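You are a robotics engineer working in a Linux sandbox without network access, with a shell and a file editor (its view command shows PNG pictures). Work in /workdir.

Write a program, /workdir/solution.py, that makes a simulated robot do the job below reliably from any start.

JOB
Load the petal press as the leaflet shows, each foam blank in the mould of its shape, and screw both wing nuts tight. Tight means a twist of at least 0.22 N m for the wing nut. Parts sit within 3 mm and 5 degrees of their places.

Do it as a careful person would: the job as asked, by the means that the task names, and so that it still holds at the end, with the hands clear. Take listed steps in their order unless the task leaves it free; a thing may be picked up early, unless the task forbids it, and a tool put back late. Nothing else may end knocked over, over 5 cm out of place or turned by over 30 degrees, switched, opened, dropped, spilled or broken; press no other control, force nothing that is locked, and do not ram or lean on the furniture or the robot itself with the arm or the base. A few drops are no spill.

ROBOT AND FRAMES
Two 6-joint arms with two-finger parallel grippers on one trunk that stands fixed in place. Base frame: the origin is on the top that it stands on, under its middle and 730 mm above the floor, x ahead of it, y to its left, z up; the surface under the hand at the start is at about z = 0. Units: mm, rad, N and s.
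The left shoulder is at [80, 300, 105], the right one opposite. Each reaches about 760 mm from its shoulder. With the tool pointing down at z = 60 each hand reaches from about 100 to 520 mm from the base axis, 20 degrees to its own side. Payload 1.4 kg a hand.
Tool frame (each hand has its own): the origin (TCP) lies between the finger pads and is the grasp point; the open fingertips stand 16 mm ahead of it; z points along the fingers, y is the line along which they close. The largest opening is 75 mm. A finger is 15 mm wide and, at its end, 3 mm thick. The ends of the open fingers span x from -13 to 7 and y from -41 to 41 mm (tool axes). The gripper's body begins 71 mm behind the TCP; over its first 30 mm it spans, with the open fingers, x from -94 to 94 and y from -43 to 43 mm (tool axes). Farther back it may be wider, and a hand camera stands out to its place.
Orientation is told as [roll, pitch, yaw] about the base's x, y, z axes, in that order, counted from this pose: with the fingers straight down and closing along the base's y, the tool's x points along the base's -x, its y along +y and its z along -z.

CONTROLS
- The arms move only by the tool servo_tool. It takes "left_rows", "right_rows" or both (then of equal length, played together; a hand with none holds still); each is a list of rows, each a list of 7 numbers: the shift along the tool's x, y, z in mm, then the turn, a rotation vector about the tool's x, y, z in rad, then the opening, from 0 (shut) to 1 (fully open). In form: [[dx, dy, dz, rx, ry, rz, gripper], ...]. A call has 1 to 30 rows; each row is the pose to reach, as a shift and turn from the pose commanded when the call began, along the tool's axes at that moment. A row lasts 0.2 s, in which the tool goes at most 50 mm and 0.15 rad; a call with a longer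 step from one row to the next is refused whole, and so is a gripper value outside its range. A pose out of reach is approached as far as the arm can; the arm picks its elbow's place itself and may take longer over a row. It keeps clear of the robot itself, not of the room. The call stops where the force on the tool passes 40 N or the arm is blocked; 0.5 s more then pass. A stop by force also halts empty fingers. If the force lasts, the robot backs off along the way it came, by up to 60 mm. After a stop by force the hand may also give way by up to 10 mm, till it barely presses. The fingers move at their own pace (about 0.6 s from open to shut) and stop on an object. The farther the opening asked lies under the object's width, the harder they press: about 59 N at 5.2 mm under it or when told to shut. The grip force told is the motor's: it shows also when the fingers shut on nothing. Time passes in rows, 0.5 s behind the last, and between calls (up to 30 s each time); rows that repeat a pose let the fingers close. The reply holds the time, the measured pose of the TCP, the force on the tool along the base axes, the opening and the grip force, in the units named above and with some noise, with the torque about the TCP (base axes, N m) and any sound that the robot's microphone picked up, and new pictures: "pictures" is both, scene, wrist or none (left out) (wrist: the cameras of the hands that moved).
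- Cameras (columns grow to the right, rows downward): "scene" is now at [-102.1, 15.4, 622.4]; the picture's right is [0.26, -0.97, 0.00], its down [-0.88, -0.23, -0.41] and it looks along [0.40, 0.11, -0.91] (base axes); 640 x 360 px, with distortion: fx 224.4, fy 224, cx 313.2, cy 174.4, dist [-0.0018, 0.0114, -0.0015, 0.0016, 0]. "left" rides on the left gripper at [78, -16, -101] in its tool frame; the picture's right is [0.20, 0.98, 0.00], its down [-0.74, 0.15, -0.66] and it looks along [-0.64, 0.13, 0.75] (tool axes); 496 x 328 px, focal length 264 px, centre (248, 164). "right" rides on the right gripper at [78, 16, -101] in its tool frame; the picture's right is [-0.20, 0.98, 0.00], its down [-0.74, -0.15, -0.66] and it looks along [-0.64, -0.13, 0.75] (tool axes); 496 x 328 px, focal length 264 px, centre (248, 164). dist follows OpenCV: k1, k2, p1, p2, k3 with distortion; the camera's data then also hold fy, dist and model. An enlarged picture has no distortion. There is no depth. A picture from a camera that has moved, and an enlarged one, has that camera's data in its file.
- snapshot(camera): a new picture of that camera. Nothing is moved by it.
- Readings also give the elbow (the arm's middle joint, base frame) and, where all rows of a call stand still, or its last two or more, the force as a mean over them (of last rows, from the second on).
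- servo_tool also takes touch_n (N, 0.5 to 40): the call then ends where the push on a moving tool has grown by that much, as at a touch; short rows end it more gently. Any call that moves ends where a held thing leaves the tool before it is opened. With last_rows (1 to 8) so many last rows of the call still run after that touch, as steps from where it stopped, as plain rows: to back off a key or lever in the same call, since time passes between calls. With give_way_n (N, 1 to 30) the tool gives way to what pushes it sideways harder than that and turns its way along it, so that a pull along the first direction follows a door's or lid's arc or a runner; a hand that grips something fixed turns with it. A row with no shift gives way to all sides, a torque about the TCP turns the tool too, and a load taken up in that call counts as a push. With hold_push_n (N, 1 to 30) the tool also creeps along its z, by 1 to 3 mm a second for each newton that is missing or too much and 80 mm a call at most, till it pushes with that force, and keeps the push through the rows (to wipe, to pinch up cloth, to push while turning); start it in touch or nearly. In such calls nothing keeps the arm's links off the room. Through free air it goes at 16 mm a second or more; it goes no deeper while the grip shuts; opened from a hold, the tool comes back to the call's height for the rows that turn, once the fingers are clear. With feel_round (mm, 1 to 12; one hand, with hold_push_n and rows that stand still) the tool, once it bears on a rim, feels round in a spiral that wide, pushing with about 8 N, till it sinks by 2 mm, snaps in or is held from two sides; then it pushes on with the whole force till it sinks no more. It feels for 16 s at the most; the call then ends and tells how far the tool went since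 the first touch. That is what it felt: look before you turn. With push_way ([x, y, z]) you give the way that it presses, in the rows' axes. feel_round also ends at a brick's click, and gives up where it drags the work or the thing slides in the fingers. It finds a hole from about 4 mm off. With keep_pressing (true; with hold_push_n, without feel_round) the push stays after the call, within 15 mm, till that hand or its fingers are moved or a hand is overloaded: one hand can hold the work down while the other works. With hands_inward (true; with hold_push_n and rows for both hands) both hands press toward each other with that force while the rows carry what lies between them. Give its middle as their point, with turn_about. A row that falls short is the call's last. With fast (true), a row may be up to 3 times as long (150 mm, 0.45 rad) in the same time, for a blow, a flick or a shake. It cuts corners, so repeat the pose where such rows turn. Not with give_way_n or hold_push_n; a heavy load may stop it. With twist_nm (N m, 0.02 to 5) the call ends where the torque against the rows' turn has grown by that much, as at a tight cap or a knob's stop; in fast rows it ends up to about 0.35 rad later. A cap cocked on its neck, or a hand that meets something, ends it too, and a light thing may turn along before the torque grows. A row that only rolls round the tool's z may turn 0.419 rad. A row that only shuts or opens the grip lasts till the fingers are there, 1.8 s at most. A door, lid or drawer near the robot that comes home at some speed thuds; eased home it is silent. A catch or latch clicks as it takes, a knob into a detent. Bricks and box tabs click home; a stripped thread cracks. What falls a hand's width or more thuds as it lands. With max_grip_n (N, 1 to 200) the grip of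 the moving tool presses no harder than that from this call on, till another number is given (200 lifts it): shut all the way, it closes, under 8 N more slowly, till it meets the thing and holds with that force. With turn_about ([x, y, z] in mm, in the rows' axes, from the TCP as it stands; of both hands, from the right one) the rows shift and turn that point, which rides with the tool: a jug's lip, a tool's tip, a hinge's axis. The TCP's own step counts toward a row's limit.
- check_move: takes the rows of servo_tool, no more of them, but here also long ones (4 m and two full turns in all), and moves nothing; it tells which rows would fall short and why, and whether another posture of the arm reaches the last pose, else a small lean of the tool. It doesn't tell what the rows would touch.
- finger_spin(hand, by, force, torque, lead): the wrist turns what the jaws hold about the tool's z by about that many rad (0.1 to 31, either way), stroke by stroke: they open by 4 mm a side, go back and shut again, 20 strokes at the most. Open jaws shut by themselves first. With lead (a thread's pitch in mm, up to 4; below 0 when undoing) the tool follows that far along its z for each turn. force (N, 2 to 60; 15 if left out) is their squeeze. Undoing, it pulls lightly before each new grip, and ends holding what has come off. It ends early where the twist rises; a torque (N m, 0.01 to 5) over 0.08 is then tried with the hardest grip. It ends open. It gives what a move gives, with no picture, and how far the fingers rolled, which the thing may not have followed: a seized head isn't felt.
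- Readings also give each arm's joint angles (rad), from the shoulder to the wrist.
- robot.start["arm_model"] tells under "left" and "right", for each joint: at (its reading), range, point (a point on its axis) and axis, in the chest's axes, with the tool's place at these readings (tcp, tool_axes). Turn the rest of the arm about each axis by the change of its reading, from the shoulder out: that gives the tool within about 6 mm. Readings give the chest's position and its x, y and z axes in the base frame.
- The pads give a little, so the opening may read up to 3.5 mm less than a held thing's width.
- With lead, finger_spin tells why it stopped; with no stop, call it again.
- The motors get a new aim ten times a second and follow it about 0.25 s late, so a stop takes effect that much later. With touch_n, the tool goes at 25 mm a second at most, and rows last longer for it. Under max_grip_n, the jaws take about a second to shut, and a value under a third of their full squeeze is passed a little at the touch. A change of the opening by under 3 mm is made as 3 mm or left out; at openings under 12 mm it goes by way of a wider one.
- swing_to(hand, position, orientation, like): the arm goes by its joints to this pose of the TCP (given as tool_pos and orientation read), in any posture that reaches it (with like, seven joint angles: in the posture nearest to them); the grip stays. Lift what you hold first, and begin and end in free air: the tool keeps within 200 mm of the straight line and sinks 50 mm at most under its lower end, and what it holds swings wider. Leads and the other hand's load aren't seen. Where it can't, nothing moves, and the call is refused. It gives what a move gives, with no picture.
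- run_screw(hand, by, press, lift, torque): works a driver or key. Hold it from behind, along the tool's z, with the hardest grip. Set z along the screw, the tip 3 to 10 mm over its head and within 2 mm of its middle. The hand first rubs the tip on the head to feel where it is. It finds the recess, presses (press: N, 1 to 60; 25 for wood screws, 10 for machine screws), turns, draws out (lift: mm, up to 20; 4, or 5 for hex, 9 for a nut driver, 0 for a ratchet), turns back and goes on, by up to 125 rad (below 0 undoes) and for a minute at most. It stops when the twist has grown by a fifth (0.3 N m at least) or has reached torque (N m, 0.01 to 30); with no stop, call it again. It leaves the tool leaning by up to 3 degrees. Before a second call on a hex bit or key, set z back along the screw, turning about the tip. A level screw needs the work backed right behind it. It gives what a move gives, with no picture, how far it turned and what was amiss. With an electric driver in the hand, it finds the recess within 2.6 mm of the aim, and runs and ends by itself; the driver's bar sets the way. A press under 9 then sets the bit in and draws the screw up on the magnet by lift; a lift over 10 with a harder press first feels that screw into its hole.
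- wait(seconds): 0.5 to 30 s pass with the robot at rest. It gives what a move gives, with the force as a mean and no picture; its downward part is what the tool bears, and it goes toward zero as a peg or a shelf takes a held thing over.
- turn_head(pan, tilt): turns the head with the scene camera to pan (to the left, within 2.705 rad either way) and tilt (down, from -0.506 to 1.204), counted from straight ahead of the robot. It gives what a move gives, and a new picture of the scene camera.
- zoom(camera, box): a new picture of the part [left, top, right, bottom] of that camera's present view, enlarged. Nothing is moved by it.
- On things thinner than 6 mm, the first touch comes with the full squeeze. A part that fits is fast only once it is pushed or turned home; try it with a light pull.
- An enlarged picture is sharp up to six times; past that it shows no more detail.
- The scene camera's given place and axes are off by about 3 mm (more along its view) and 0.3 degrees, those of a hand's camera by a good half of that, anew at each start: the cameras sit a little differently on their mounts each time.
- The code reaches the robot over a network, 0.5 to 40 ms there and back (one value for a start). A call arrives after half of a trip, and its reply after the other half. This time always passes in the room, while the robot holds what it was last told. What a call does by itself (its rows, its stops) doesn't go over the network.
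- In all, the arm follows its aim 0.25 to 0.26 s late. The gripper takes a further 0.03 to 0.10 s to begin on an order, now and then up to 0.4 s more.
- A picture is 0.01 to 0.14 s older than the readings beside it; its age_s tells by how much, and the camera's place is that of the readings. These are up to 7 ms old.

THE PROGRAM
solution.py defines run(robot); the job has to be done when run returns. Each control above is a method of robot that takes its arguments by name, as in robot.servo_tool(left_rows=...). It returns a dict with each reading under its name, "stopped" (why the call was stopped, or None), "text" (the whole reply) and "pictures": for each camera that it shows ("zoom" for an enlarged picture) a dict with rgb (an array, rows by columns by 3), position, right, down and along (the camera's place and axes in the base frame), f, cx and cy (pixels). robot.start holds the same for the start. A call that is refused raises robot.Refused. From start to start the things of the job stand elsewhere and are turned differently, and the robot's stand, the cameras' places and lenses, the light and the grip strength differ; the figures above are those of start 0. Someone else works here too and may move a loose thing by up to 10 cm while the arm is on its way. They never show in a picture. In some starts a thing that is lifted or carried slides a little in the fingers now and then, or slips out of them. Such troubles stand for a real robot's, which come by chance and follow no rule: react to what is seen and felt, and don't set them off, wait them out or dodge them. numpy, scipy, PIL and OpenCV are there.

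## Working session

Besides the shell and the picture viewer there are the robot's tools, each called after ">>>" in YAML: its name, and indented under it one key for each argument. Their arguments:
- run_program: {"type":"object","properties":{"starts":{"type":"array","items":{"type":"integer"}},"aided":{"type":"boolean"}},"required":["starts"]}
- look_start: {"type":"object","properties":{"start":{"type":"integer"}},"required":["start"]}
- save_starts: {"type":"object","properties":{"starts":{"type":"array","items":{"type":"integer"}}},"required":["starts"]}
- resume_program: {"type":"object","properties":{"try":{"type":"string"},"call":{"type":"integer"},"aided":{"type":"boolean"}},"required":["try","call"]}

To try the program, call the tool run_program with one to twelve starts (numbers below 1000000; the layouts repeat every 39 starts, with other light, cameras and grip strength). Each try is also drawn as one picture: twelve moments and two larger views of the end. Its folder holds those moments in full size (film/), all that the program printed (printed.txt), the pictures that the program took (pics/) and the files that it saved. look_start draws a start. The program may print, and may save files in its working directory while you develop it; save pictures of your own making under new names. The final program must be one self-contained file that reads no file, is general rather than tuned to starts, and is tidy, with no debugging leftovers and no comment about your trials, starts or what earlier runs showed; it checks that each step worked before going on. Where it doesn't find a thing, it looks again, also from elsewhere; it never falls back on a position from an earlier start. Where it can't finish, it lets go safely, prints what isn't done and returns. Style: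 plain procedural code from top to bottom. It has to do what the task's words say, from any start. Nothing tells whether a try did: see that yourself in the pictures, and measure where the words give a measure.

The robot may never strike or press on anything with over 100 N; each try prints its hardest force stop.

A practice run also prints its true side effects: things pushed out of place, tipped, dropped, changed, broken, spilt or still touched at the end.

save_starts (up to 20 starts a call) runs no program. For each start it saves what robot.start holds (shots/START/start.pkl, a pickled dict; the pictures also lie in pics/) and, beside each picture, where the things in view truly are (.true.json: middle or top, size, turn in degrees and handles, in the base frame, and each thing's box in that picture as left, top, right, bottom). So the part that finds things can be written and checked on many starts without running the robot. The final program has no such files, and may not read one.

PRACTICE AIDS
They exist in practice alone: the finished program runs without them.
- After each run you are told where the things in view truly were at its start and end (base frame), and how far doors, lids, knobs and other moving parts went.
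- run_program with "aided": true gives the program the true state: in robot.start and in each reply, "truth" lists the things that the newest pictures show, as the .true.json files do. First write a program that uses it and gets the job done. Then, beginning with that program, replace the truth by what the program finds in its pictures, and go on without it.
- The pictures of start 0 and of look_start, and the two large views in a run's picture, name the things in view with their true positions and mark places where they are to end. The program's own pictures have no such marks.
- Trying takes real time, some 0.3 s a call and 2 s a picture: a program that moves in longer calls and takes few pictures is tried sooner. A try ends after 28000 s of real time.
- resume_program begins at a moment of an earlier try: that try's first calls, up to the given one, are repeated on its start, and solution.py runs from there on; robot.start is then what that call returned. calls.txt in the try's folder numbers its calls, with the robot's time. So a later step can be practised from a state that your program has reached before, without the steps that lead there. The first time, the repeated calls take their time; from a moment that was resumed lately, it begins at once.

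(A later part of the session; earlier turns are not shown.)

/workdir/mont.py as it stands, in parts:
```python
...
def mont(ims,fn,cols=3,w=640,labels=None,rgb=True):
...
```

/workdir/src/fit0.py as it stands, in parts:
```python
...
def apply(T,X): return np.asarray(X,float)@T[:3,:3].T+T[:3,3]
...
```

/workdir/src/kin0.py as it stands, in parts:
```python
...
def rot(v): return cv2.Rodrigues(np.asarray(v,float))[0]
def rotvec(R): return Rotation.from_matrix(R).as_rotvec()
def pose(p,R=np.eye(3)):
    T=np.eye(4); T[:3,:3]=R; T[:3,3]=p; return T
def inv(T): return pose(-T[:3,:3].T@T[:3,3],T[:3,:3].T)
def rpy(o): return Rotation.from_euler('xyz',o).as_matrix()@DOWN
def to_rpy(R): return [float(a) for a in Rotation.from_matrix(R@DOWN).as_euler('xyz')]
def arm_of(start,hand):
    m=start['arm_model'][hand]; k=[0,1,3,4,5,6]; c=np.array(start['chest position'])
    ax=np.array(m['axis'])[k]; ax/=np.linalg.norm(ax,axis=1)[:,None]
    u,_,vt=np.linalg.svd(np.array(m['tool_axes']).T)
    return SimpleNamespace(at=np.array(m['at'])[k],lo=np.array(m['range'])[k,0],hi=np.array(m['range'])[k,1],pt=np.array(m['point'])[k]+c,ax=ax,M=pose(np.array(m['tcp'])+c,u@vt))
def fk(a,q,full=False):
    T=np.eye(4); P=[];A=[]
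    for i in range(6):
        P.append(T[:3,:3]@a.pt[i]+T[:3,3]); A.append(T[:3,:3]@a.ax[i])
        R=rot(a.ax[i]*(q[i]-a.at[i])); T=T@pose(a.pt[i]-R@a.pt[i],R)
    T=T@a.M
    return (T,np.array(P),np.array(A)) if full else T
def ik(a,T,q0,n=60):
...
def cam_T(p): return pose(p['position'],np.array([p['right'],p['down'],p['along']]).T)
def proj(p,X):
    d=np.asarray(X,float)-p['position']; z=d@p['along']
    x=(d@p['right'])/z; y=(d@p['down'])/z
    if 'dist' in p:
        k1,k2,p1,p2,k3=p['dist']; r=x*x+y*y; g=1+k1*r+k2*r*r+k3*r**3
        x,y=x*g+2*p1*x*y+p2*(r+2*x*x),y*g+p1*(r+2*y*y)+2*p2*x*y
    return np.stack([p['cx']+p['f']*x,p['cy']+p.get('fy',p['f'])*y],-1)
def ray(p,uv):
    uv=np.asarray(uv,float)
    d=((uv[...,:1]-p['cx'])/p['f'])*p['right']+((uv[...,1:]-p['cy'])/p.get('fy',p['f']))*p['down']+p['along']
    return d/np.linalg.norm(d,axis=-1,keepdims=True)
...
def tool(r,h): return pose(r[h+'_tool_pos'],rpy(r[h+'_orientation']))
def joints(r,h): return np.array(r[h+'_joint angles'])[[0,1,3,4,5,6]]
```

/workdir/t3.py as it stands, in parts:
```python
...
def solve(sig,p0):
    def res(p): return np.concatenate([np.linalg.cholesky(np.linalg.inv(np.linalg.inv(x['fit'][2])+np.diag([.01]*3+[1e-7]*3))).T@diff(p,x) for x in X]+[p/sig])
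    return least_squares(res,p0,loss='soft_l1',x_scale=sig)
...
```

```bash
cd /workdir; cat > src/mot0.py <<'E'
S=SimpleNamespace()
def init(robot):
    S.robot=robot; S.r=robot.start; S.arm={h:arm_of(S.r,h) for h in('left','right')}
    S.cmd={h:tool(S.r,h) for h in S.arm}; S.qc={h:joints(S.r,h) for h in S.arm}; S.grip={'left':1.,'right':1.}
def send(h,qs,**kw):
    a=S.arm[h]
    for i in range(0,len(qs),16):
        I=inv(S.cmd[h]); Ts=[fk(a,q) for q in qs[i:i+16]]
        rows=[[float(x) for x in (*(I@T)[:3,3],*rotvec((I@T)[:3,:3]),S.grip[h])] for T in Ts]
        S.r=S.robot.servo_tool(**{h+'_rows':rows},**kw); S.cmd[h]=Ts[-1]; S.qc[h]=qs[i:i+16][-1]
        if S.r['stopped']: print('STOP',S.r['stopped']); break
    return S.r
def jmove(h,q,hold=0,grip=None,speed=1,**kw):
    if grip is not None: S.grip[h]=grip
    a=S.arm[h]; q0=S.qc[h]; Ts=[fk(a,q0+(q-q0)*s) for s in np.linspace(0,1,21)]
    n=max(max(np.linalg.norm(A[:3,3]-B[:3,3])/45,np.linalg.norm(rotvec(A[:3,:3].T@B[:3,:3]))/.135) for A,B in zip(Ts,Ts[1:]))
    n=int(max(1,np.ceil(n*20/speed)))
    return send(h,[q0+(q-q0)*(i+1)/n for i in range(n)]+[q]*hold,**kw)
def move(h,T,**kw):
    q,e=ik(S.arm[h],T,S.arm[h].at); assert e<1,e
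    return jmove(h,q,**kw)
def qread(h): return ik(S.arm[h],tool(S.r,h),joints(S.r,h))[0]
def err(h,T):
    M=tool(S.r,h); return np.r_[T[:3,3]-M[:3,3],np.degrees(rotvec(T[:3,:3]@M[:3,:3].T))]
def swing(h,T):
    S.r=S.robot.swing_to(hand=h,position=[float(x) for x in T[:3,3]],orientation=to_rpy(T[:3,:3])); S.cmd[h]=T; S.qc[h]=ik(S.arm[h],T,joints(S.r,h))[0]
E
cat > exp.py <<'E'
def run(robot):
    init(robot); out={}
    s=robot.turn_head(pan=0.0,tilt=1.0)['pictures']['scene']
    def shot(n,h,w=45):
        S.r=r=robot.wait(seconds=1)
        c=apply(tool(S.r,h),[-15,0,-50]); u,v=proj(s,c)
        z=robot.zoom(camera='scene',box=[u-w*1.78,v-w,u+w*1.78,v+w]); out[n]=(z['pictures']['zoom'],tool(r,h),r[h+'_width'])
    for h,sg in(('left',1),('right',-1)):
        move(h,pose([380,sg*295,220],rpy([0,-.4,0])))
        T=pose([150,sg*40,200],rpy([0,-.3,-sg*1.2])); swing(h,T)
        for g in(1,.75,.55,.32,.1,0):
            r=move(h,T,grip=g,hold=4); out[h,g]=(robot.snapshot(camera=h)['pictures'][h],tool(r,h),r[h+'_width'])
        if h=='left':
            for i,o in enumerate(([0,-0.9,-1.2],[0.9,-0.9,-1.2],[-0.6,-0.9,-1.2])):
              T=pose([250,-50,270],rpy(o))
              for g in(1,0):
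                move(h,T,grip=g,hold=4); shot(('s',i,g),h)
        log=[]
        for T in (pose([330,sg*300,220],rpy([0,-.3,0])),pose([460,sg*420,190],rpy([0,-.4,0])),pose([120,sg*100,70],rpy([0,0,-sg*1.3]))):
            move(h,pose([T[0,3],T[1,3],230],T[:3,:3]@rot([0,-.3,0]) if T[2,3]<100 else T[:3,:3]),grip=1) if T[2,3]<100 else 0
            move(h,T,grip=1); q0=S.qc[h].copy(); L=[]
            for d in [2,2.3,2.6,2.9,3.2,2.8,2.4,2,1.6,1.2,.8,.4,0,-.2,-.4,-.6,-2,2,-2,0]:
                send(h,[q0+np.radians(d)*np.array([1,1,-1,1,1,1])]); a=qread(h); 
                if d in(2,-2): S.r=robot.wait(seconds=1.5)
                L.append([S.qc[h],a,qread(h),joints(S.r,h),np.r_[S.r[h+'_contact_force'],S.r[h+'_wrist_torque']]])
            log.append(np.array(L))
        move(h,pose([120,sg*100,230],rpy([0,-.3,-sg*1.3]))); move(h,pose([330,sg*300,220],rpy([0,-.3,0])))
        out[h]=log
    pickle.dump(out,open('out.pkl','wb'))
E
cat src/kin0.py src/fit0.py src/mot0.py exp.py > solution.py
```

```text
(no output)
```

>>> run_program:
  starts: [18]
  aided: true

```text
start 18: the program ran to its end; ended at 231 s after 210 calls; force stops 0; side effects: none; picture: runs/008_start18/film.png
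truly, at the start (base frame, mm): press base middle [305.0, 205.0, 59.0], turned 73.0 degrees; petal mould middle [360.0, 580.0, 12.0], turned -92.0 degrees; leaf blank middle [355.0, 418.0, 16.0], turned -92.0 degrees; mould cover middle [527.0, -151.0, 12.0], turned -29.0 degrees; petal mould middle [532.0, 623.0, 11.0], turned -106.0 degrees; lily blank middle [460.0, 414.0, 16.0], turned -92.0 degrees; mould cover middle [375.0, -157.0, 12.0], turned -90.0 degrees; petal mould middle [62.0, 510.0, 6.0], turned -120.0 degrees; tulip blank middle [250.0, 422.0, 16.0], turned -92.0 degrees; mould cover middle [195.0, -104.0, 11.0], turned -177.0 degrees; clamp bar middle [456.0, 96.0, 11.0], turned -67.0 degrees; washer middle [315.0, 35.0, 15.0], turned 90.0 degrees; washer middle [315.0, -27.0, 15.0], turned 90.0 degrees; wing nut middle [258.0, -224.0, 15.0], turned -168.0 degrees; wing nut middle [307.0, -167.0, 15.0], turned 170.0 degrees; parts board middle [358.0, 518.0, 7.0], turned -92.0 degrees
truly, at the end (base frame, mm): press base middle [305.0, 205.0, 59.0], turned 73.0 degrees; petal mould middle [360.0, 580.0, 12.0], turned -92.0 degrees; leaf blank middle [355.0, 418.0, 16.0], turned -92.0 degrees; mould cover middle [527.0, -151.0, 12.0], turned -29.0 degrees; petal mould middle [532.0, 623.0, 11.0], turned -106.0 degrees; lily blank middle [460.0, 414.0, 16.0], turned -92.0 degrees; mould cover middle [375.0, -157.0, 12.0], turned -90.0 degrees; petal mould middle [62.0, 510.0, 6.0], turned -120.0 degrees; tulip blank middle [250.0, 422.0, 16.0], turned -92.0 degrees; mould cover middle [195.0, -104.0, 11.0], turned -177.0 degrees; clamp bar middle [456.0, 96.0, 11.0], turned -67.0 degrees; washer middle [315.0, 35.0, 15.0], turned 90.0 degrees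; washer middle [315.0, -27.0, 15.0], turned 90.0 degrees; wing nut middle [258.0, -224.0, 15.0], turned -168.0 degrees; wing nut middle [307.0, -167.0, 15.0], turned 170.0 degrees; parts board middle [375.0, -95.0, 7.0], turned -90.0 degrees
```

```bash
cd /workdir; cat > t4.py <<'E'
exec(open('src/kin0.py').read());exec(open('src/fit0.py').read()); from mont import mont
o=pickle.load(open('runs/008_start18/out.pkl','rb'))
for h,i in(('left',0),('left',2),('right',1)):
    L=o[h][i]; print(h,i,L[0,0])
    for l in L: print(np.degrees(l[0]-L[-1,0])[0].round(1),np.degrees(l[0]-l[1]),np.degrees(l[2]-l[1]) if np.abs(l[2]-l[1]).max()>0 else '',l[4][:3])
ks=[('left',g) for g in(1,.75,.32,0)]+[('right',.75),('right',0)]+[('s',i,g) for i in range(3) for g in(1,0)]
def d(k):
    p,T,w=o[k]; im=p['rgb'].copy(); im=(255*(im/255.)**.6).astype(np.uint8)
    for X in([0,0,0],[0,w/2,16],[0,-w/2,16]):
        cv2.circle(im,proj(p,apply(T,X)).round().astype(int),2,(255,0,0),-1)
    return im
mont([d(k) for k in ks],'pics/m.png',3,560,ks)
E
python3 t4.py
```

```text
left 0 [ 0.04 -0.01  1.44  1.45  1.61  0.04]
2.0 [ 0.35  0.91 -0.93  1.15  0.9   0.97] [ 0.06  0.14 -0.04  0.43  0.37  0.33] [-4.9  0.8 -2.8]
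2.3 [ 0.52  0.65 -0.85  0.68  0.78  0.75]  [-3.6  1.3 -4.9]
2.6 [ 0.67  0.64 -0.81  0.61  1.04  0.85]  [-3.1  1.6 -4. ]
2.9 [ 0.42  0.94 -1.24  0.94  0.69  0.62]  [-4.3  1.5 -5.1]
3.2 [ 0.3   0.51 -0.65  0.55  0.79  0.5 ]  [-3.7 -0.1 -4.7]
2.8 [-0.05  0.15 -0.3  -0.02  0.38  0.04]  [-1.3  1.6 -3.7]
2.4 [-0.16 -0.2   0.05 -0.35  0.12 -0.25]  [0.3 0.1 0. ]
2.0 [-0.52 -0.6   0.45 -0.75 -0.3  -0.72] [-0.02 -0.01  0.03 -0.03 -0.01 -0.02] [ 2.9 -0.8  1.9]
1.6 [-0.54 -1.03  0.82 -1.08 -0.58 -0.64]  [ 2.1 -1.9  3.1]
1.2 [-0.55 -0.95  1.02 -1.11 -0.84 -0.88]  [ 4.  -1.6  4.5]
0.8 [-0.25 -1.    0.9  -0.9  -0.53 -0.49]  [ 3.8 -1.3  2.9]
0.4 [-0.39 -1.33  1.3  -1.18 -0.55 -0.53]  [ 3.6 -0.8  3.9]
0.0 [-0.4  -1.26  1.15 -1.09 -0.68 -0.38]  [ 3.6 -1.3  3.3]
-0.2 [-0.52 -0.96  0.72 -0.83 -0.89 -0.61]  [ 4.3 -1.7  4.1]
-0.4 [-0.32 -0.97  0.91 -0.91 -0.43 -0.49]  [ 4.5 -0.8  3.4]
-0.6 [-0.51 -1.15  1.09 -1.12 -0.51 -0.68]  [ 3.6 -0.8  4.6]
-2.0 [-0.71 -0.83  0.74 -1.24 -1.16 -1.16] [-0.34  0.01  0.01 -0.29 -0.54 -0.59] [ 3.4 -0.5  2.8]
2.0 [ 0.41  1.07 -1.62  1.63  1.41  1.36] [ 0.16  0.41 -0.46  0.93  0.93  0.93] [-4.7  1.1 -4. ]
-2.0 [-0.59 -1.08  1.01 -1.54 -1.56 -1.53] [-0.13 -0.42  0.24 -0.83 -0.71 -0.88] [ 3.8 -1.   4.8]
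0.0 [ 0.49  0.74 -1.09  0.97  0.88  0.96]  [-5.2  0.6 -5.1]
left 2 [ 1.32 -0.01  2.06  1.13  1.61  0.02]
2.0 [ 0.56  0.96 -1.5   1.11  0.8   1.08] [ 0.05  0.09 -0.22  0.3   0.16  0.33] [-0.3  4.5 -2.6]
2.3 [ 0.47  0.69 -1.23  0.82  0.6   0.87]  [-0.3  4.2 -0.8]
2.6 [ 0.62  0.91 -1.39  0.88  0.74  0.74]  [ 0.9  4.6 -1.9]
2.9 [ 0.63  0.96 -1.39  0.99  0.77  0.74]  [ 0.8  4.5 -1.6]
3.2 [ 0.29  0.69 -1.21  0.83  0.59  0.52]  [ 0.2  4.8 -2.4]
2.8 [-0.05  0.36 -0.84  0.38  0.08  0.07]  [-1.2  3.8 -1.7]
2.4 [-0.2  -0.05 -0.39  0.08 -0.22 -0.2 ]  [-0.6  1.8 -0.7]
2.0 [-0.36 -0.43  0.04 -0.37 -0.5  -0.53]  [-1.6 -1.  -1.1]
1.6 [-0.41 -0.89  0.47 -0.56 -0.74 -0.81]  [ 0.  -4.1  0.8]
1.2 [-0.43 -1.12  0.8  -0.63 -0.6  -0.66]  [-0.5 -4.6  0.9]
0.8 [-0.49 -1.02  0.8  -0.71 -0.5  -0.66]  [ 0.  -4.   0.9]
0.4 [-0.59 -1.29  1.01 -0.7  -0.8  -0.87]  [ 0.  -3.8  1. ]
0.0 [-0.51 -1.19  0.84 -0.62 -0.92 -0.91]  [-0.2 -4.3  0.7]
-0.2 [-0.33 -0.93  0.7  -0.54 -0.72 -0.62]  [-0.2 -4.2  1.8]
-0.4 [-0.55 -1.14  0.9  -0.67 -0.92 -0.83]  [ 0.2 -4.1  1.2]
-0.6 [-0.66 -0.77  0.4  -0.4  -0.83 -0.66]  [ 0.7 -3.5  2.1]
-2.0 [-0.63 -1.24  0.97 -0.84 -1.11 -1.2 ] [-0.1  -0.05  0.23 -0.34 -0.35 -0.21] [ 0.1 -5.1  0.7]
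2.0 [ 0.17  1.06 -1.56  1.81  1.2   1.09] [ 0.14  0.45 -0.52  1.06  0.78  0.94] [-0.1  4.  -1.6]
-2.0 [-0.85 -1.22  0.99 -1.37 -1.59 -1.76] [-0.18 -0.32  0.2  -0.89 -0.73 -0.81] [ 0.  -3.5  1.5]
0.0 [ 0.55  0.79 -1.21  1.08  0.82  0.89]  [ 0.2  4.1 -1.3]
right 1 [-0.27  0.46  1.01  1.32  1.49 -0.25]
2.0 [ 0.19  1.39 -1.69  1.46  0.75  0.69] [-0.04  0.16 -0.22  0.35  0.05  0.2 ] [-7.5  2.4 -3.8]
2.3 [ 0.46  1.04 -1.19  0.84  0.56  0.67]  [-7.8  0.6 -5.7]
2.6 [ 0.51  1.24 -1.18  0.95  0.76  0.84]  [-6.6  1.4 -4.4]
2.9 [ 0.47  1.06 -0.97  0.61  0.87  0.66]  [-7.   1.1 -4. ]
3.2 [ 0.49  1.4  -1.34  1.04  0.8   0.69]  [-6.5  0.6 -2.6]
2.8 [ 0.11  0.97 -0.88  0.6   0.41  0.31]  [-5.2  1.2 -3.4]
2.4 [-0.06  0.54 -0.45  0.16  0.17  0.07]  [-6.2  2.6 -4.8]
2.0 [-0.36  0.17 -0.03 -0.28 -0.27 -0.45] [-0.04 -0.1   0.17 -0.18 -0.04 -0.02] [-2.7  1.2 -2. ]
1.6 [-0.59 -0.15  0.31 -0.6  -0.6  -0.75]  [ 1.5  0.9 -0.3]
1.2 [-0.49 -0.62  0.77 -0.75 -0.98 -0.65]  [ 4.4 -0.7  2.7]
0.8 [-0.5  -0.94  1.16 -1.19 -0.79 -0.64]  [ 4.9 -0.9  4. ]
0.4 [-0.69 -1.31  1.09 -0.95 -1.04 -0.81]  [ 6.2 -2.1  3.4]
0.0 [-0.37 -1.57  0.59 -0.73 -0.76 -0.74]  [ 7.2 -0.9  4.2]
-0.2 [-0.52 -1.66  0.88 -0.85 -0.82 -0.81]  [ 6.6 -0.8  2.6]
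-0.4 [-0.39 -1.47  0.41 -0.6  -0.8  -0.62]  [ 7.5 -1.7  3.9]
-0.6 [-0.59 -1.58  0.49 -0.59 -1.02 -0.73]  [ 5.7 -1.4  3.3]
-2.0 [-0.64 -1.35  0.57 -0.8  -1.39 -0.96] [-0.12 -0.04 -0.02 -0.06 -0.38 -0.46] [ 6.  -1.9  2.4]
2.0 [ 0.43  1.77 -1.96  1.9   1.52  1.54] [0.27 0.2  0.03 0.58 0.74 1.01] [-6.7  0.6 -4.3]
-2.0 [-0.35 -1.96  0.88 -1.4  -1.6  -1.37] [-0.4  -0.71  0.31 -0.78 -1.04 -1.06] [ 5.8 -2.9  4. ]
0.0 [ 0.48  0.71 -1.17  1.06  0.79  1.  ]  [-5.4  2.  -5. ]
```

View /workdir/pics/m.png

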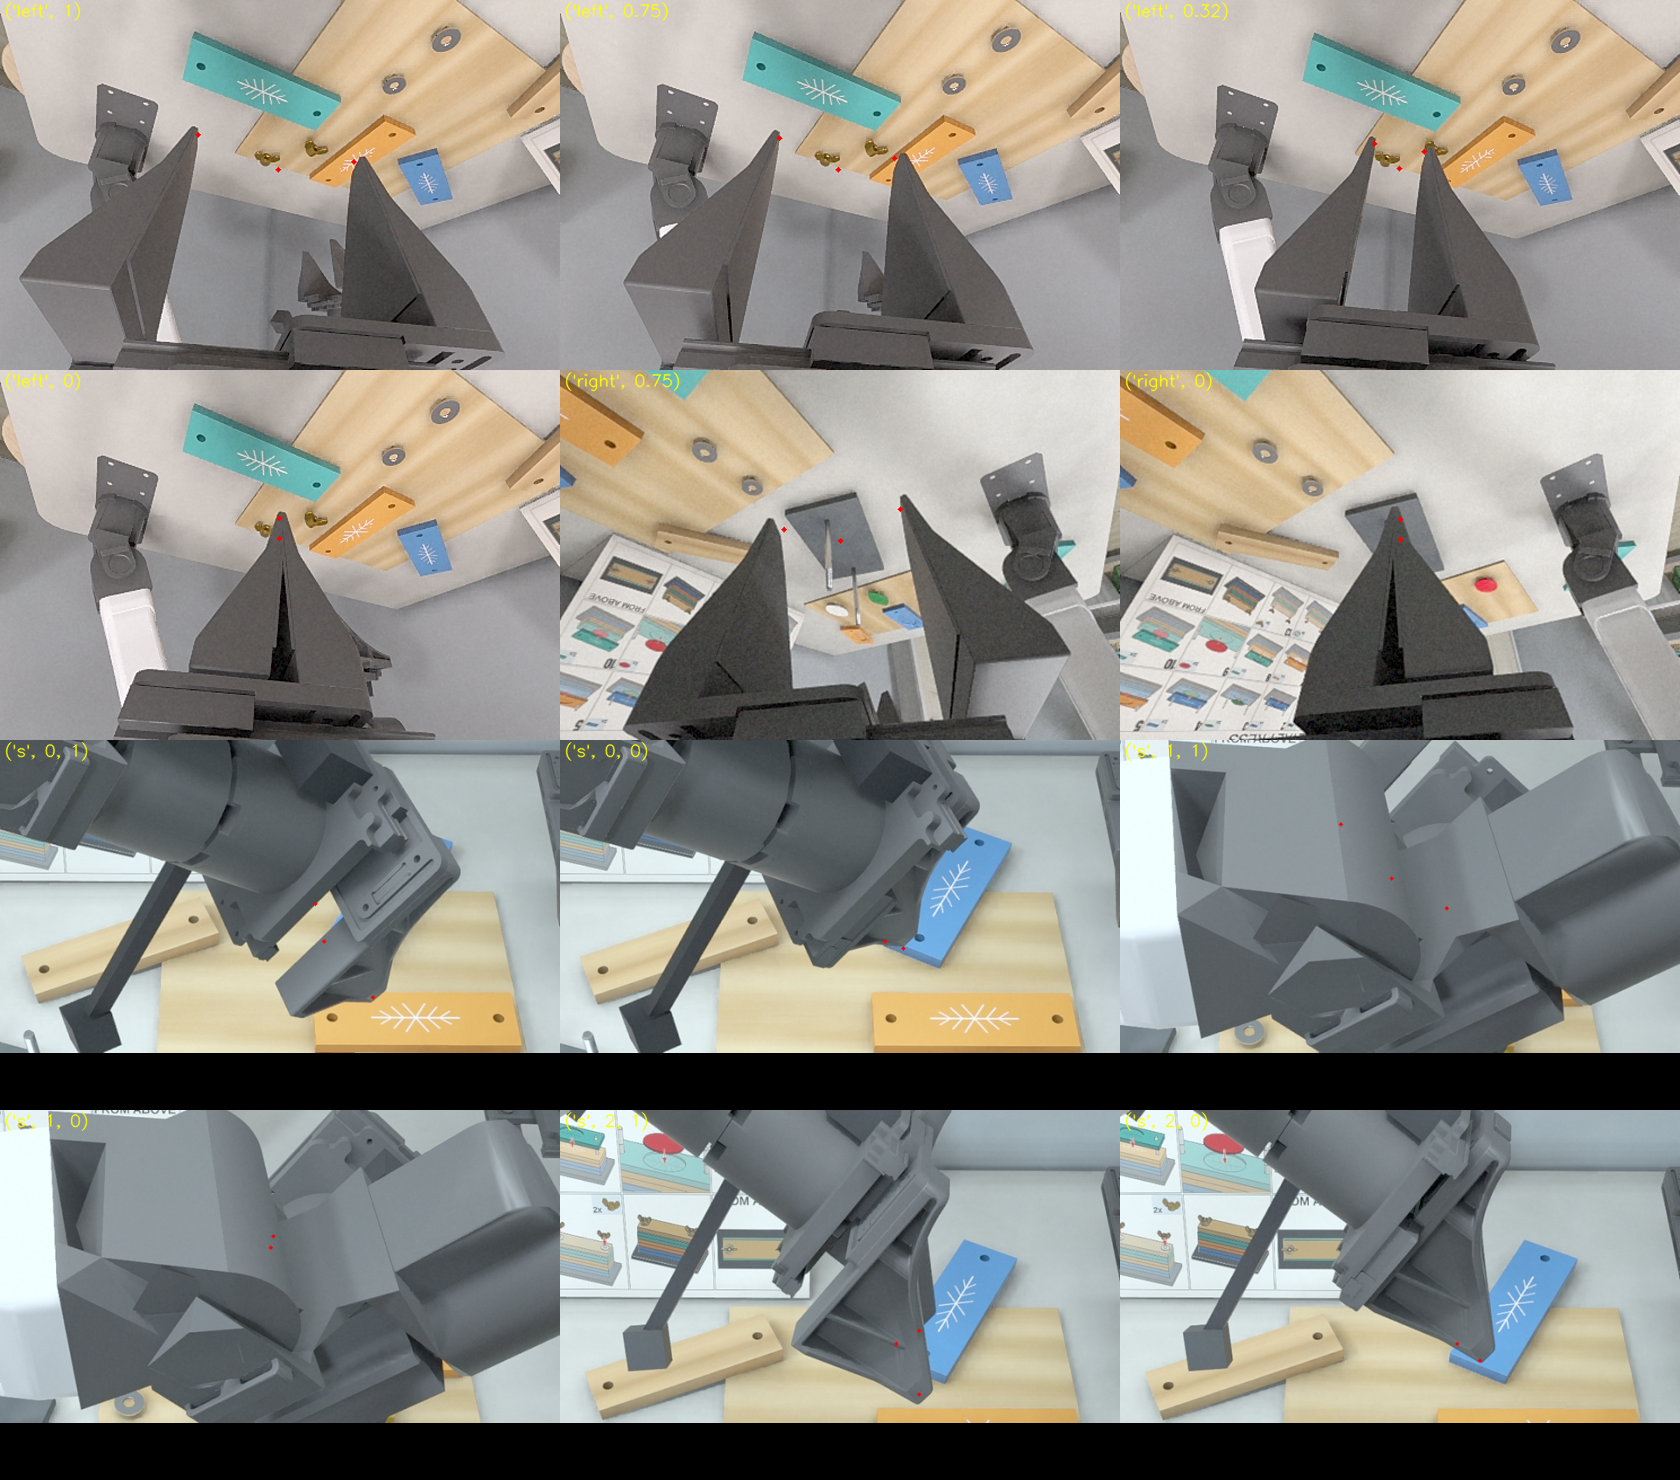

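```bash
cd /workdir
cat > t5.py <<'E'
exec(open('src/kin0.py').read());exec(open('src/fit0.py').read()); from mont import mont
o=pickle.load(open('runs/008_start18/out.pkl','rb'))
def d(k,box,s):
    p,T,w=o[k]; im=(255*(p['rgb']/255.)**.5).astype(np.uint8)
    im=cv2.resize(im,None,fx=s,fy=s,interpolation=cv2.INTER_CUBIC)
    x0,y0,x1,y1=box; im=im[y0*s:y1*s,x0*s:x1*s].copy()
    for x in range(0,640,20):
        cv2.line(im,((x-x0)*s,0),((x-x0)*s,8),(255,0,0),1); cv2.putText(im,str(x),((x-x0)*s-10,20),0,.35,(255,0,0),1)
        cv2.line(im,(0,(x-y0)*s),(8,(x-y0)*s),(255,0,0),1); cv2.putText(im,str(x),(9,(x-y0)*s+4),0,.35,(255,0,0),1)
        for y in range(0,360,20): im[max(0,(y-y0)*s-1):max(0,(y-y0)*s+1),max(0,(x-x0)*s-1):max(0,(x-x0)*s+1)]=(255,255,0)
    return im
mont([d(('left',1),(0,100,496,328),3),d(('left',.32),(0,100,496,328),3)],'pics/m.png',1,1488)
E
python3 t5.py
```

```text
(no output)
```

View /workdir/pics/m.png

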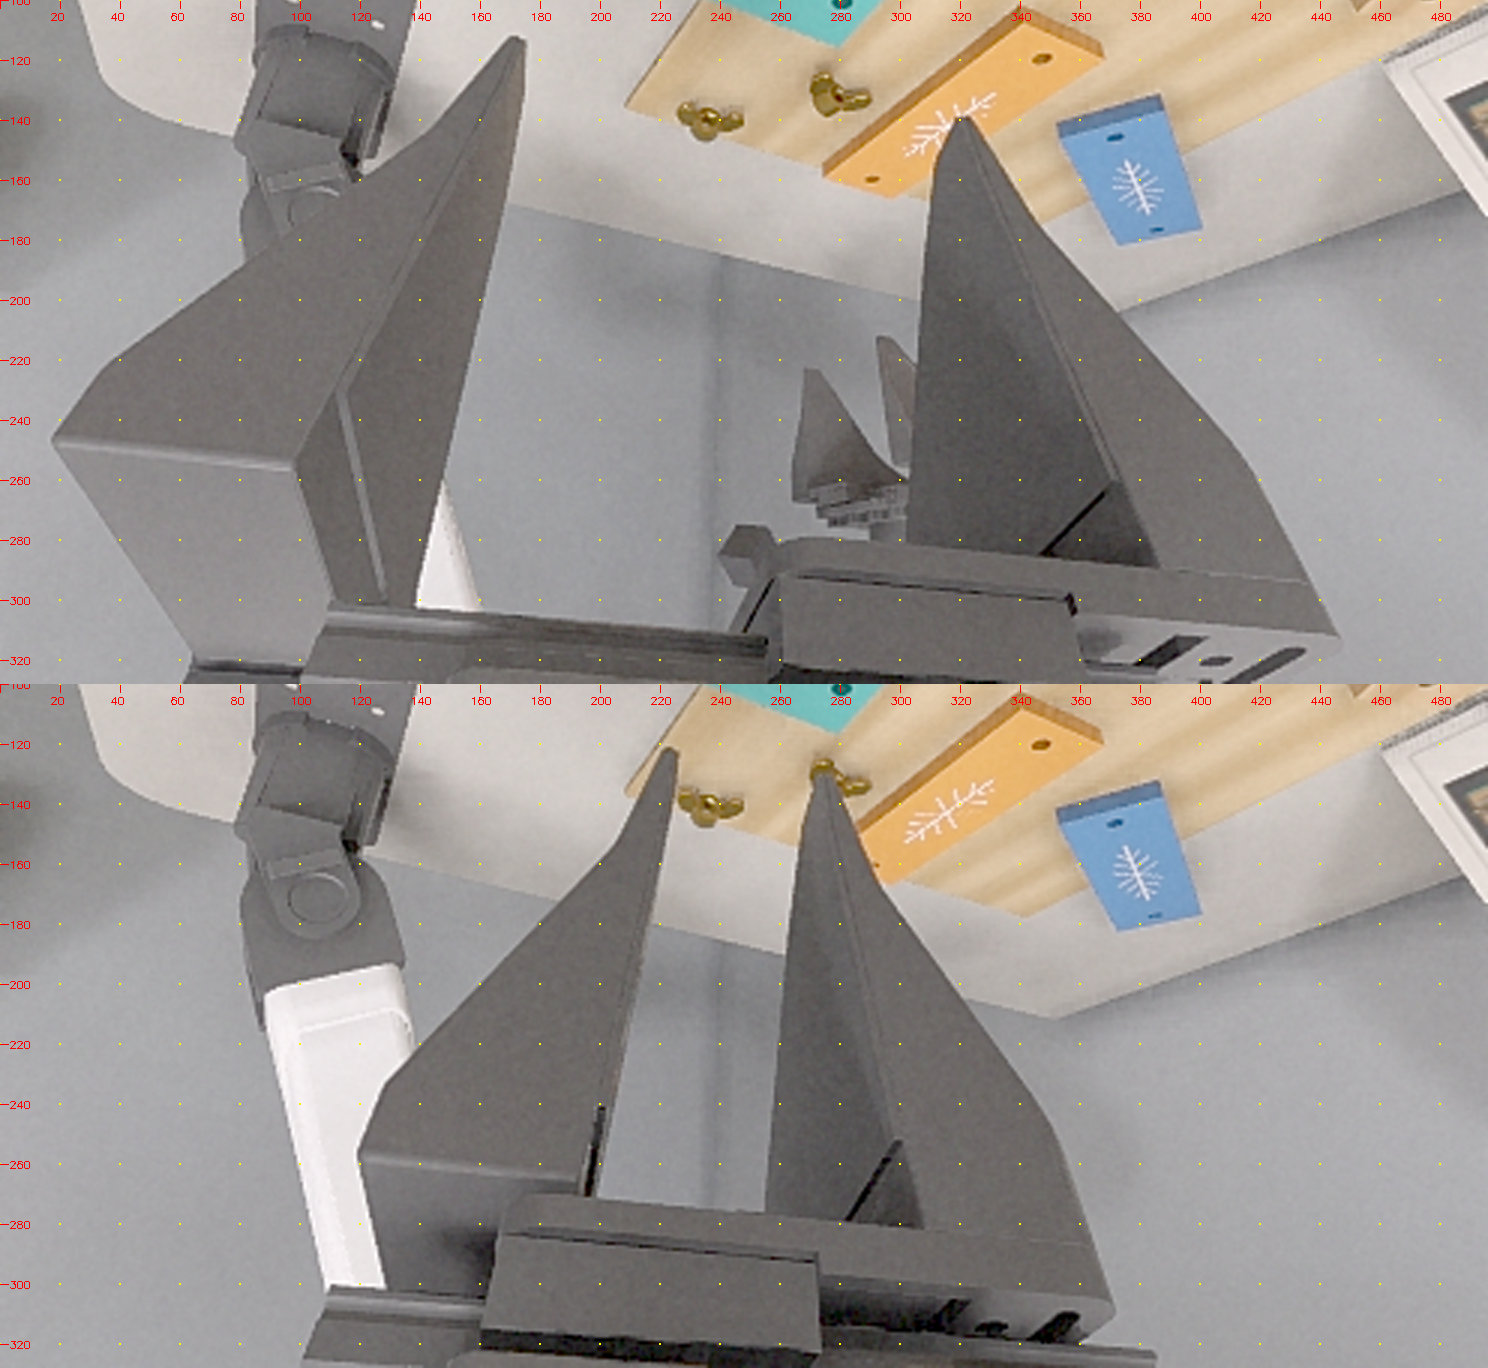

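```bash
cd /workdir; cat > t5.py <<'E'
exec(open('src/kin0.py').read());exec(open('src/fit0.py').read()); from mont import mont
o=pickle.load(open('runs/008_start18/out.pkl','rb'))
def tr(k,uv,sg):
    p,T,w=o[k]; I=inv(T); return apply(I,p['position'])-[0,sg*w/2,0],I[:3,:3]@ray(p,uv)
def tri(a,b,sg):
    A=np.zeros((3,3));B=np.zeros(3)
    for c,d in(tr(('left',1),a,sg),tr(('left',.32),b,sg)):
        M=np.eye(3)-np.outer(d,d);A+=M;B+=M@c
    return np.linalg.solve(A,B)
for n,a,b,sg in[('tipo',(170,112),(221,121),-1),('tipi',(175,114),(225.5,122.5),-1),('knee',(143,143),(205,154),-1),('sh',(33,224),(128,233),-1),('bo',(17,247),(119.5,257),-1),('bi',(98,257),(193,267),-1),('pad',(113,231),(200,241),-1),('root',(63,321),(131,331),-1),
  ('tipi',(318,139),(272,130),1),('tipo',(323,140),(277,130.5),1),('knee',(345,176),(292,165),1),('sh',(414,251),(352,242),1),('pad',(371,260),(299,252),1),('corner',(446,312),(371,304),1),('c2',(436,293),(365,286),1),('slide',(356,299),(272,291),1),('s2',(262,281),(168,272),1)]:
    print(n,sg,tri(a,b,sg))
for uv,sg in(((175,125),-1),((138,300),-1),((312,153),1),((302,281),1),((175,114),-1),((318,139),1),((113,231),-1),((371,260),1),((128,300),-1),((347,285),1)):
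    c,d=tr(('left',1),uv,sg); print(uv,c-d*c[1]/d[1])
p,T,w=o['left',1]; print(inv(T)@cam_T(p))
for uv in((110,300),(255,312),(63,321)):
    c,d=tr(('left',1),uv,0); print(uv,c+d*(-74-c[2])/d[2])
Ms={'left':[],'right':[]}
for s in range(20):
    st=pickle.load(open(f'shots/{s}/start.pkl','rb'))
    for h in Ms: Ms[h].append((inv(tool(st,h))@cam_T(st['pictures'][h]))[:3].ravel())
np.set_printoptions(precision=4)
for h in Ms: print(np.mean(Ms[h],0).reshape(3,4),np.std(Ms[h],0))
E
python3 t5.py
```

```text
tipo -1 [ 3.87 -2.4  15.34]
tipi -1 [ 3.06  0.02 15.77]
knee -1 [  4.77  -7.13 -13.6 ]
sh -1 [  5.05 -24.78 -56.37]
bo -1 [  4.95 -24.56 -63.78]
bi -1 [  4.37  -4.37 -64.12]
pad -1 [  4.46  -3.54 -55.65]
root -1 [-45.99 -24.53 -65.96]
tipi 1 [ 5.62  0.02 12.04]
tipo 1 [ 6.23  2.42 11.2 ]
knee 1 [  6.64   6.77 -15.34]
sh 1 [  2.84  26.45 -48.39]
pad 1 [  6.1    3.95 -56.6 ]
corner 1 [  4.63  24.54 -70.39]
c2 1 [  4.16  24.93 -64.68]
slide 1 [  6.35  -5.99 -69.86]
s2 1 [  8.7  -34.45 -68.42]
(175, 125) [-4.12  0.   16.77]
(138, 300) [-47.74   0.   -54.52]
(312, 153) [-3.53  0.   11.37]
(302, 281) [-44.11   0.   -40.88]
(175, 114) [ 3.12  0.   15.94]
(318, 139) [ 5.62  0.   11.98]
(113, 231) [ 14.61   0.   -61.77]
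(371, 260) [ 11.21   0.   -59.57]
(128, 300) [-28.55   0.   -61.97]
(347, 285) [ -5.69   0.   -59.82]
[[   0.2    -0.74   -0.64   77.97]
 [   0.98    0.15    0.13  -15.13]
 [   0.     -0.66    0.75 -101.55]
 [   0.      0.      0.      1.  ]]
(110, 300) [  2.91 -35.14 -74.  ]
(255, 312) [  2.62   2.35 -74.  ]
(63, 321) [-15.14 -50.38 -74.  ]
[[   0.2026   -0.7387   -0.6429   77.558 ]
 [   0.9793    0.1528    0.1331  -16.1171]
 [  -0.       -0.6566    0.7543 -101.5448]] [0.0008 0.0006 0.0006 0.4688 0.0002 0.001  0.0011 0.5413 0.0012 0.0007 0.0006 0.1528]
[[  -0.203    -0.7387   -0.6428   77.6102]
 [   0.9792   -0.1532   -0.1333   16.0762]
 [   0.       -0.6564    0.7544 -100.885 ]] [0.0007 0.0007 0.0008 0.2643 0.0002 0.001  0.0009 0.2308 0.0011 0.0008 0.0007 0.1722]
```

```bash
cd /workdir
cat > exp.py <<'E'
def run(robot):
    init(robot); h='left'; B=np.radians([.48,1.05,.95,.85,.72,.68]); sg=np.array([1,1,-1,1,1,1])
    move(h,pose([380,380,200],rpy([0,-.3,0]))); T=pose([380,450,135],rpy([0,0,.5])); move(h,T,hold=4)
    print(robot.check_move(left_rows=[[0,0,-300,0,0,0,1]])['text'])
    t=S.r['time_s']; swing(h,T); print(S.r['time_s']-t,err(h,T),S.r['text'][:100])
    for i in range(5):
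        r=send(h,[S.qc[h]]*2,pictures='wrist'); p=r['pictures'][h]
        print((inv(tool(r,h))@cam_T(p))[:3,3],r['left_tool_pos'],p['position'],r['left_orientation'],p['right'].tolist(),r['left_joint angles'])
    q0=S.qc[h].copy()
    print('return scatter')
    for amp,n in((1,1),(1,3),(.5,1)):
      L=[]
      for i in range(5):
        d=sg*np.radians(amp)
        send(h,[q0-d-sg*B]*3+[q0-d+d*(k+1)/n+sg*B for k in range(n)]+[q0+sg*B]*3); L.append(np.degrees(qread(h)-q0)*sg)
      print(amp,n,np.mean(L,0),np.std(L,0))
    print('pulses')
    for s in(1,-1):
      for A in(0,.15,.3,.45,.6,.8,1.0,1.3):
        o=[]
        for k in range(2):
            q=qread(h); send(h,[q+s*sg*(B+np.radians(A)),q,q]); o.append(np.degrees(qread(h)-q)*sg*s)
        print(s,A,*o)
    print('dither')
    L=[]
    for i in range(6):
        q=q0+np.random.uniform(-1,1,6)*.01
        send(h,[q+sg*B*a*(-1)**(k//2) for k,a in enumerate(np.linspace(2.2,.8,14))]+[q]*2); L.append(np.degrees(qread(h)-q)*sg)
    print(np.mean(L,0),np.std(L,0)); L=[]
    for i in range(6):
        q=q0+np.random.uniform(-1,1,6)*.01
        send(h,[q+sg*B*a*(-1)**k for k,a in enumerate(np.linspace(3,.8,15))]+[q]); L.append(np.degrees(qread(h)-q)*sg)
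    print(np.mean(L,0),np.std(L,0))
E
cat src/kin0.py src/fit0.py src/mot0.py exp.py > solution.py
```

```text
(no output)
```

>>> run_program:
  starts: [5]
  aided: true

```text
start 5: the program ran to its end; ended at 120 s after 68 calls; force stops 0; side effects: none; picture: runs/009_start5/film.png
truly, at the start (base frame, mm): press base middle [402.0, 188.0, 59.0], turned 120.0 degrees; petal mould middle [364.0, 551.0, 12.0], turned -93.0 degrees; leaf blank middle [354.0, 389.0, 16.0], turned -93.0 degrees; mould cover middle [526.0, -174.0, 12.0], turned -169.0 degrees; petal mould middle [508.0, 588.0, 12.0], turned -68.0 degrees; lily blank middle [459.0, 383.0, 16.0], turned -93.0 degrees; mould cover middle [353.0, -195.0, 12.0], turned 57.0 degrees; petal mould middle [208.0, 572.0, 12.0], turned -93.0 degrees; tulip blank middle [250.0, 395.0, 16.0], turned -93.0 degrees; mould cover middle [202.0, -201.0, 11.0], turned -101.0 degrees; clamp bar middle [440.0, 5.0, 13.0], turned 0.0 degrees; washer middle [315.0, 35.0, 15.0], turned 90.0 degrees; washer middle [315.0, -27.0, 15.0], turned 90.0 degrees; wing nut middle [142.0, 45.0, 9.0], turned 57.0 degrees; wing nut middle [91.0, -64.0, 9.0], turned 168.0 degrees; parts board middle [360.0, 489.0, 7.0], turned -93.0 degrees
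truly, at the end (base frame, mm): press base middle [402.0, 188.0, 59.0], turned 120.0 degrees; petal mould middle [364.0, 551.0, 12.0], turned -93.0 degrees; leaf blank middle [354.0, 389.0, 16.0], turned -93.0 degrees; mould cover middle [526.0, -174.0, 12.0], turned -169.0 degrees; petal mould middle [508.0, 588.0, 12.0], turned -68.0 degrees; lily blank middle [459.0, 383.0, 16.0], turned -93.0 degrees; mould cover middle [353.0, -195.0, 12.0], turned 57.0 degrees; petal mould middle [208.0, 572.0, 12.0], turned -93.0 degrees; tulip blank middle [250.0, 395.0, 16.0], turned -93.0 degrees; mould cover middle [202.0, -201.0, 11.0], turned -101.0 degrees; clamp bar middle [440.0, 5.0, 13.0], turned 0.0 degrees; washer middle [315.0, 35.0, 15.0], turned 90.0 degrees; washer middle [315.0, -27.0, 15.0], turned 90.0 degrees; wing nut middle [142.0, 45.0, 9.0], turned 57.0 degrees; wing nut middle [91.0, -64.0, 9.0], turned 168.0 degrees; parts board middle [360.0, 489.0, 7.0], turned -93.0 degrees
]
left_cont
[  77.88  -16.84 -101.99] [379.4, 448.1, 137.7] [317.2 396.7 238.9] [-0.009, -0.012, 0.492] [-0.6411, 0.7674, -0.0116] [-0.445, 0.489, 0.0, 1.161, 1.48, 1.562, 0.049]
[  77.84  -16.75 -101.99] [379.4, 448.1, 137.7] [317.2 396.8 238.9] [-0.009, -0.012, 0.492] [-0.6412, 0.7673, -0.0117] [-0.445, 0.489, 0.0, 1.161, 1.48, 1.562, 0.049]
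[  77.88  -16.84 -101.89] [379.5, 448.2, 137.8] [317.3 396.8 238.9] [-0.009, -0.012, 0.492] [-0.6412, 0.7673, -0.0117] [-0.445, 0.489, 0.0, 1.159, 1.48, 1.562, 0.049]
[  77.97  -16.79 -101.9 ] [379.6, 448.2, 137.8] [317.3 396.8 238.9] [-0.009, -0.012, 0.492] [-0.6413, 0.7672, -0.0117] [-0.445, 0.489, 0.0, 1.159, 1.48, 1.562, 0.049]
[  77.88  -16.84 -101.89] [379.6, 448.3, 137.8] [317.4 396.9 238.9] [-0.009, -0.012, 0.492] [-0.6413, 0.7672, -0.0117] [-0.445, 0.489, 0.0, 1.159, 1.48, 1.562, 0.049]
return scatter
1 1 [ 0.26 -0.43 -0.7  -0.27  0.33  0.11] [0.08 0.17 0.41 0.19 0.05 0.09]
1 3 [ 0.1  -0.34 -0.64 -0.22  0.19  0.17] [0.06 0.12 0.15 0.11 0.06 0.13]
0.5 1 [ 0.3  -0.13 -0.36 -0.05  0.17  0.32] [0.07 0.07 0.24 0.18 0.05 0.11]
pulses
1 0 [ 0.12 -0.01  0.05 -0.05  0.06  0.06] [-0.01 -0.02 -0.04 -0.01 -0.   -0.01]
1 0.15 [ 0.   -0.01  0.27  0.17  0.01  0.  ] [ 0.01 -0.04 -0.05 -0.02  0.    0.01]
1 0.3 [0.03 0.   0.   0.   0.   0.03] [ 0.05  0.03  0.02 -0.    0.11  0.05]
1 0.45 [-0.07 -0.02 -0.01  0.01 -0.   -0.07] [ 0.16  0.01 -0.01 -0.01  0.11  0.04]
1 0.6 [0.23 0.04 0.04 0.01 0.23 0.23] [ 0.24 -0.07 -0.11 -0.02  0.29  0.12]
1 0.8 [0.24 0.32 0.79 0.55 0.28 0.24] [ 0.14  0.04 -0.    0.03  0.17  0.14]
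1 1.0 [ 0.42 -0.13 -0.13 -0.08  0.35  0.31] [ 0.17  0.04 -0.04  0.07  0.28  0.17]
1 1.3 [0.19 0.28 0.31 0.3  0.38 0.19] [ 0.4   0.02 -0.04  0.06  0.51  0.4 ]
-1 0 [-0.05  0.09  0.29  0.09  0.01 -0.05] [-0.   -0.09 -0.09 -0.11  0.01 -0.  ]
-1 0.15 [0.1  0.08 0.41 0.16 0.01 0.1 ] [-0.04 -0.02  0.06 -0.04  0.01 -0.04]
-1 0.3 [-0.04 -0.01  0.15  0.04  0.01 -0.04] [0.05 0.06 0.62 0.22 0.03 0.05]
-1 0.45 [ 0.13 -0.03  0.09  0.02  0.01  0.13] [-0.01 -0.03  0.04  0.07  0.   -0.01]
-1 0.6 [ 0.09 -0.02 -0.01  0.03  0.11  0.09] [0.19 0.   0.22 0.18 0.23 0.19]
-1 0.8 [ 0.22 -0.02  0.11  0.1   0.17  0.22] [ 0.11  0.   -0.01  0.02  0.28  0.11]
-1 1.0 [0.19 0.03 0.07 0.06 0.22 0.19] [ 0.15 -0.02  0.17  0.1   0.29  0.27]
-1 1.3 [0.35 0.07 0.82 0.32 0.3  0.36] [0.28 0.04 0.41 0.27 0.23 0.28]
dither
[-0.01  0.17 -0.14  0.    0.15 -0.08] [0.04 0.15 0.43 0.2  0.06 0.04]
[-0.01  0.25 -0.27 -0.04  0.15 -0.1 ] [0.09 0.23 0.31 0.12 0.08 0.11]
```

```bash
cd /workdir; cat $(ls -d runs/* | tail -1)/printed.txt | head -24
```

```text
left hand would fall short: row 1 (row 1: joint 4 at its end (1 is at the shoulder); short by 289.0 mm and 0.0 rad; no clear posture reaches the last pose from here)
0.7000000000000002 [ 0.3   1.8  -2.7   0.07  0.95  0.4 ] time_s: 4.4
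left_tool_pos: [379.7, 448.2, 137.7]
left_orientation: [-0.009, -0.014, 0.493]
left_cont
[  77.88  -16.84 -101.99] [379.4, 448.1, 137.7] [317.2 396.7 238.9] [-0.009, -0.012, 0.492] [-0.6411, 0.7674, -0.0116] [-0.445, 0.489, 0.0, 1.161, 1.48, 1.562, 0.049]
[  77.84  -16.75 -101.99] [379.4, 448.1, 137.7] [317.2 396.8 238.9] [-0.009, -0.012, 0.492] [-0.6412, 0.7673, -0.0117] [-0.445, 0.489, 0.0, 1.161, 1.48, 1.562, 0.049]
[  77.88  -16.84 -101.89] [379.5, 448.2, 137.8] [317.3 396.8 238.9] [-0.009, -0.012, 0.492] [-0.6412, 0.7673, -0.0117] [-0.445, 0.489, 0.0, 1.159, 1.48, 1.562, 0.049]
[  77.97  -16.79 -101.9 ] [379.6, 448.2, 137.8] [317.3 396.8 238.9] [-0.009, -0.012, 0.492] [-0.6413, 0.7672, -0.0117] [-0.445, 0.489, 0.0, 1.159, 1.48, 1.562, 0.049]
[  77.88  -16.84 -101.89] [379.6, 448.3, 137.8] [317.4 396.9 238.9] [-0.009, -0.012, 0.492] [-0.6413, 0.7672, -0.0117] [-0.445, 0.489, 0.0, 1.159, 1.48, 1.562, 0.049]
return scatter
1 1 [ 0.26 -0.43 -0.7  -0.27  0.33  0.11] [0.08 0.17 0.41 0.19 0.05 0.09]
1 3 [ 0.1  -0.34 -0.64 -0.22  0.19  0.17] [0.06 0.12 0.15 0.11 0.06 0.13]
0.5 1 [ 0.3  -0.13 -0.36 -0.05  0.17  0.32] [0.07 0.07 0.24 0.18 0.05 0.11]
pulses
1 0 [ 0.12 -0.01  0.05 -0.05  0.06  0.06] [-0.01 -0.02 -0.04 -0.01 -0.   -0.01]
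1 0.15 [ 0.   -0.01  0.27  0.17  0.01  0.  ] [ 0.01 -0.04 -0.05 -0.02  0.    0.01]
1 0.3 [0.03 0.   0.   0.   0.   0.03] [ 0.05  0.03  0.02 -0.    0.11  0.05]
1 0.45 [-0.07 -0.02 -0.01  0.01 -0.   -0.07] [ 0.16  0.01 -0.01 -0.01  0.11  0.04]
1 0.6 [0.23 0.04 0.04 0.01 0.23 0.23] [ 0.24 -0.07 -0.11 -0.02  0.29  0.12]
1 0.8 [0.24 0.32 0.79 0.55 0.28 0.24] [ 0.14  0.04 -0.    0.03  0.17  0.14]
1 1.0 [ 0.42 -0.13 -0.13 -0.08  0.35  0.31] [ 0.17  0.04 -0.04  0.07  0.28  0.17]
1 1.3 [0.19 0.28 0.31 0.3  0.38 0.19] [ 0.4   0.02 -0.04  0.06  0.51  0.4 ]
-1 0 [-0.05  0.09  0.29  0.09  0.01 -0.05] [-0.   -0.09 -0.09 -0.11  0.01 -0.  ]
```

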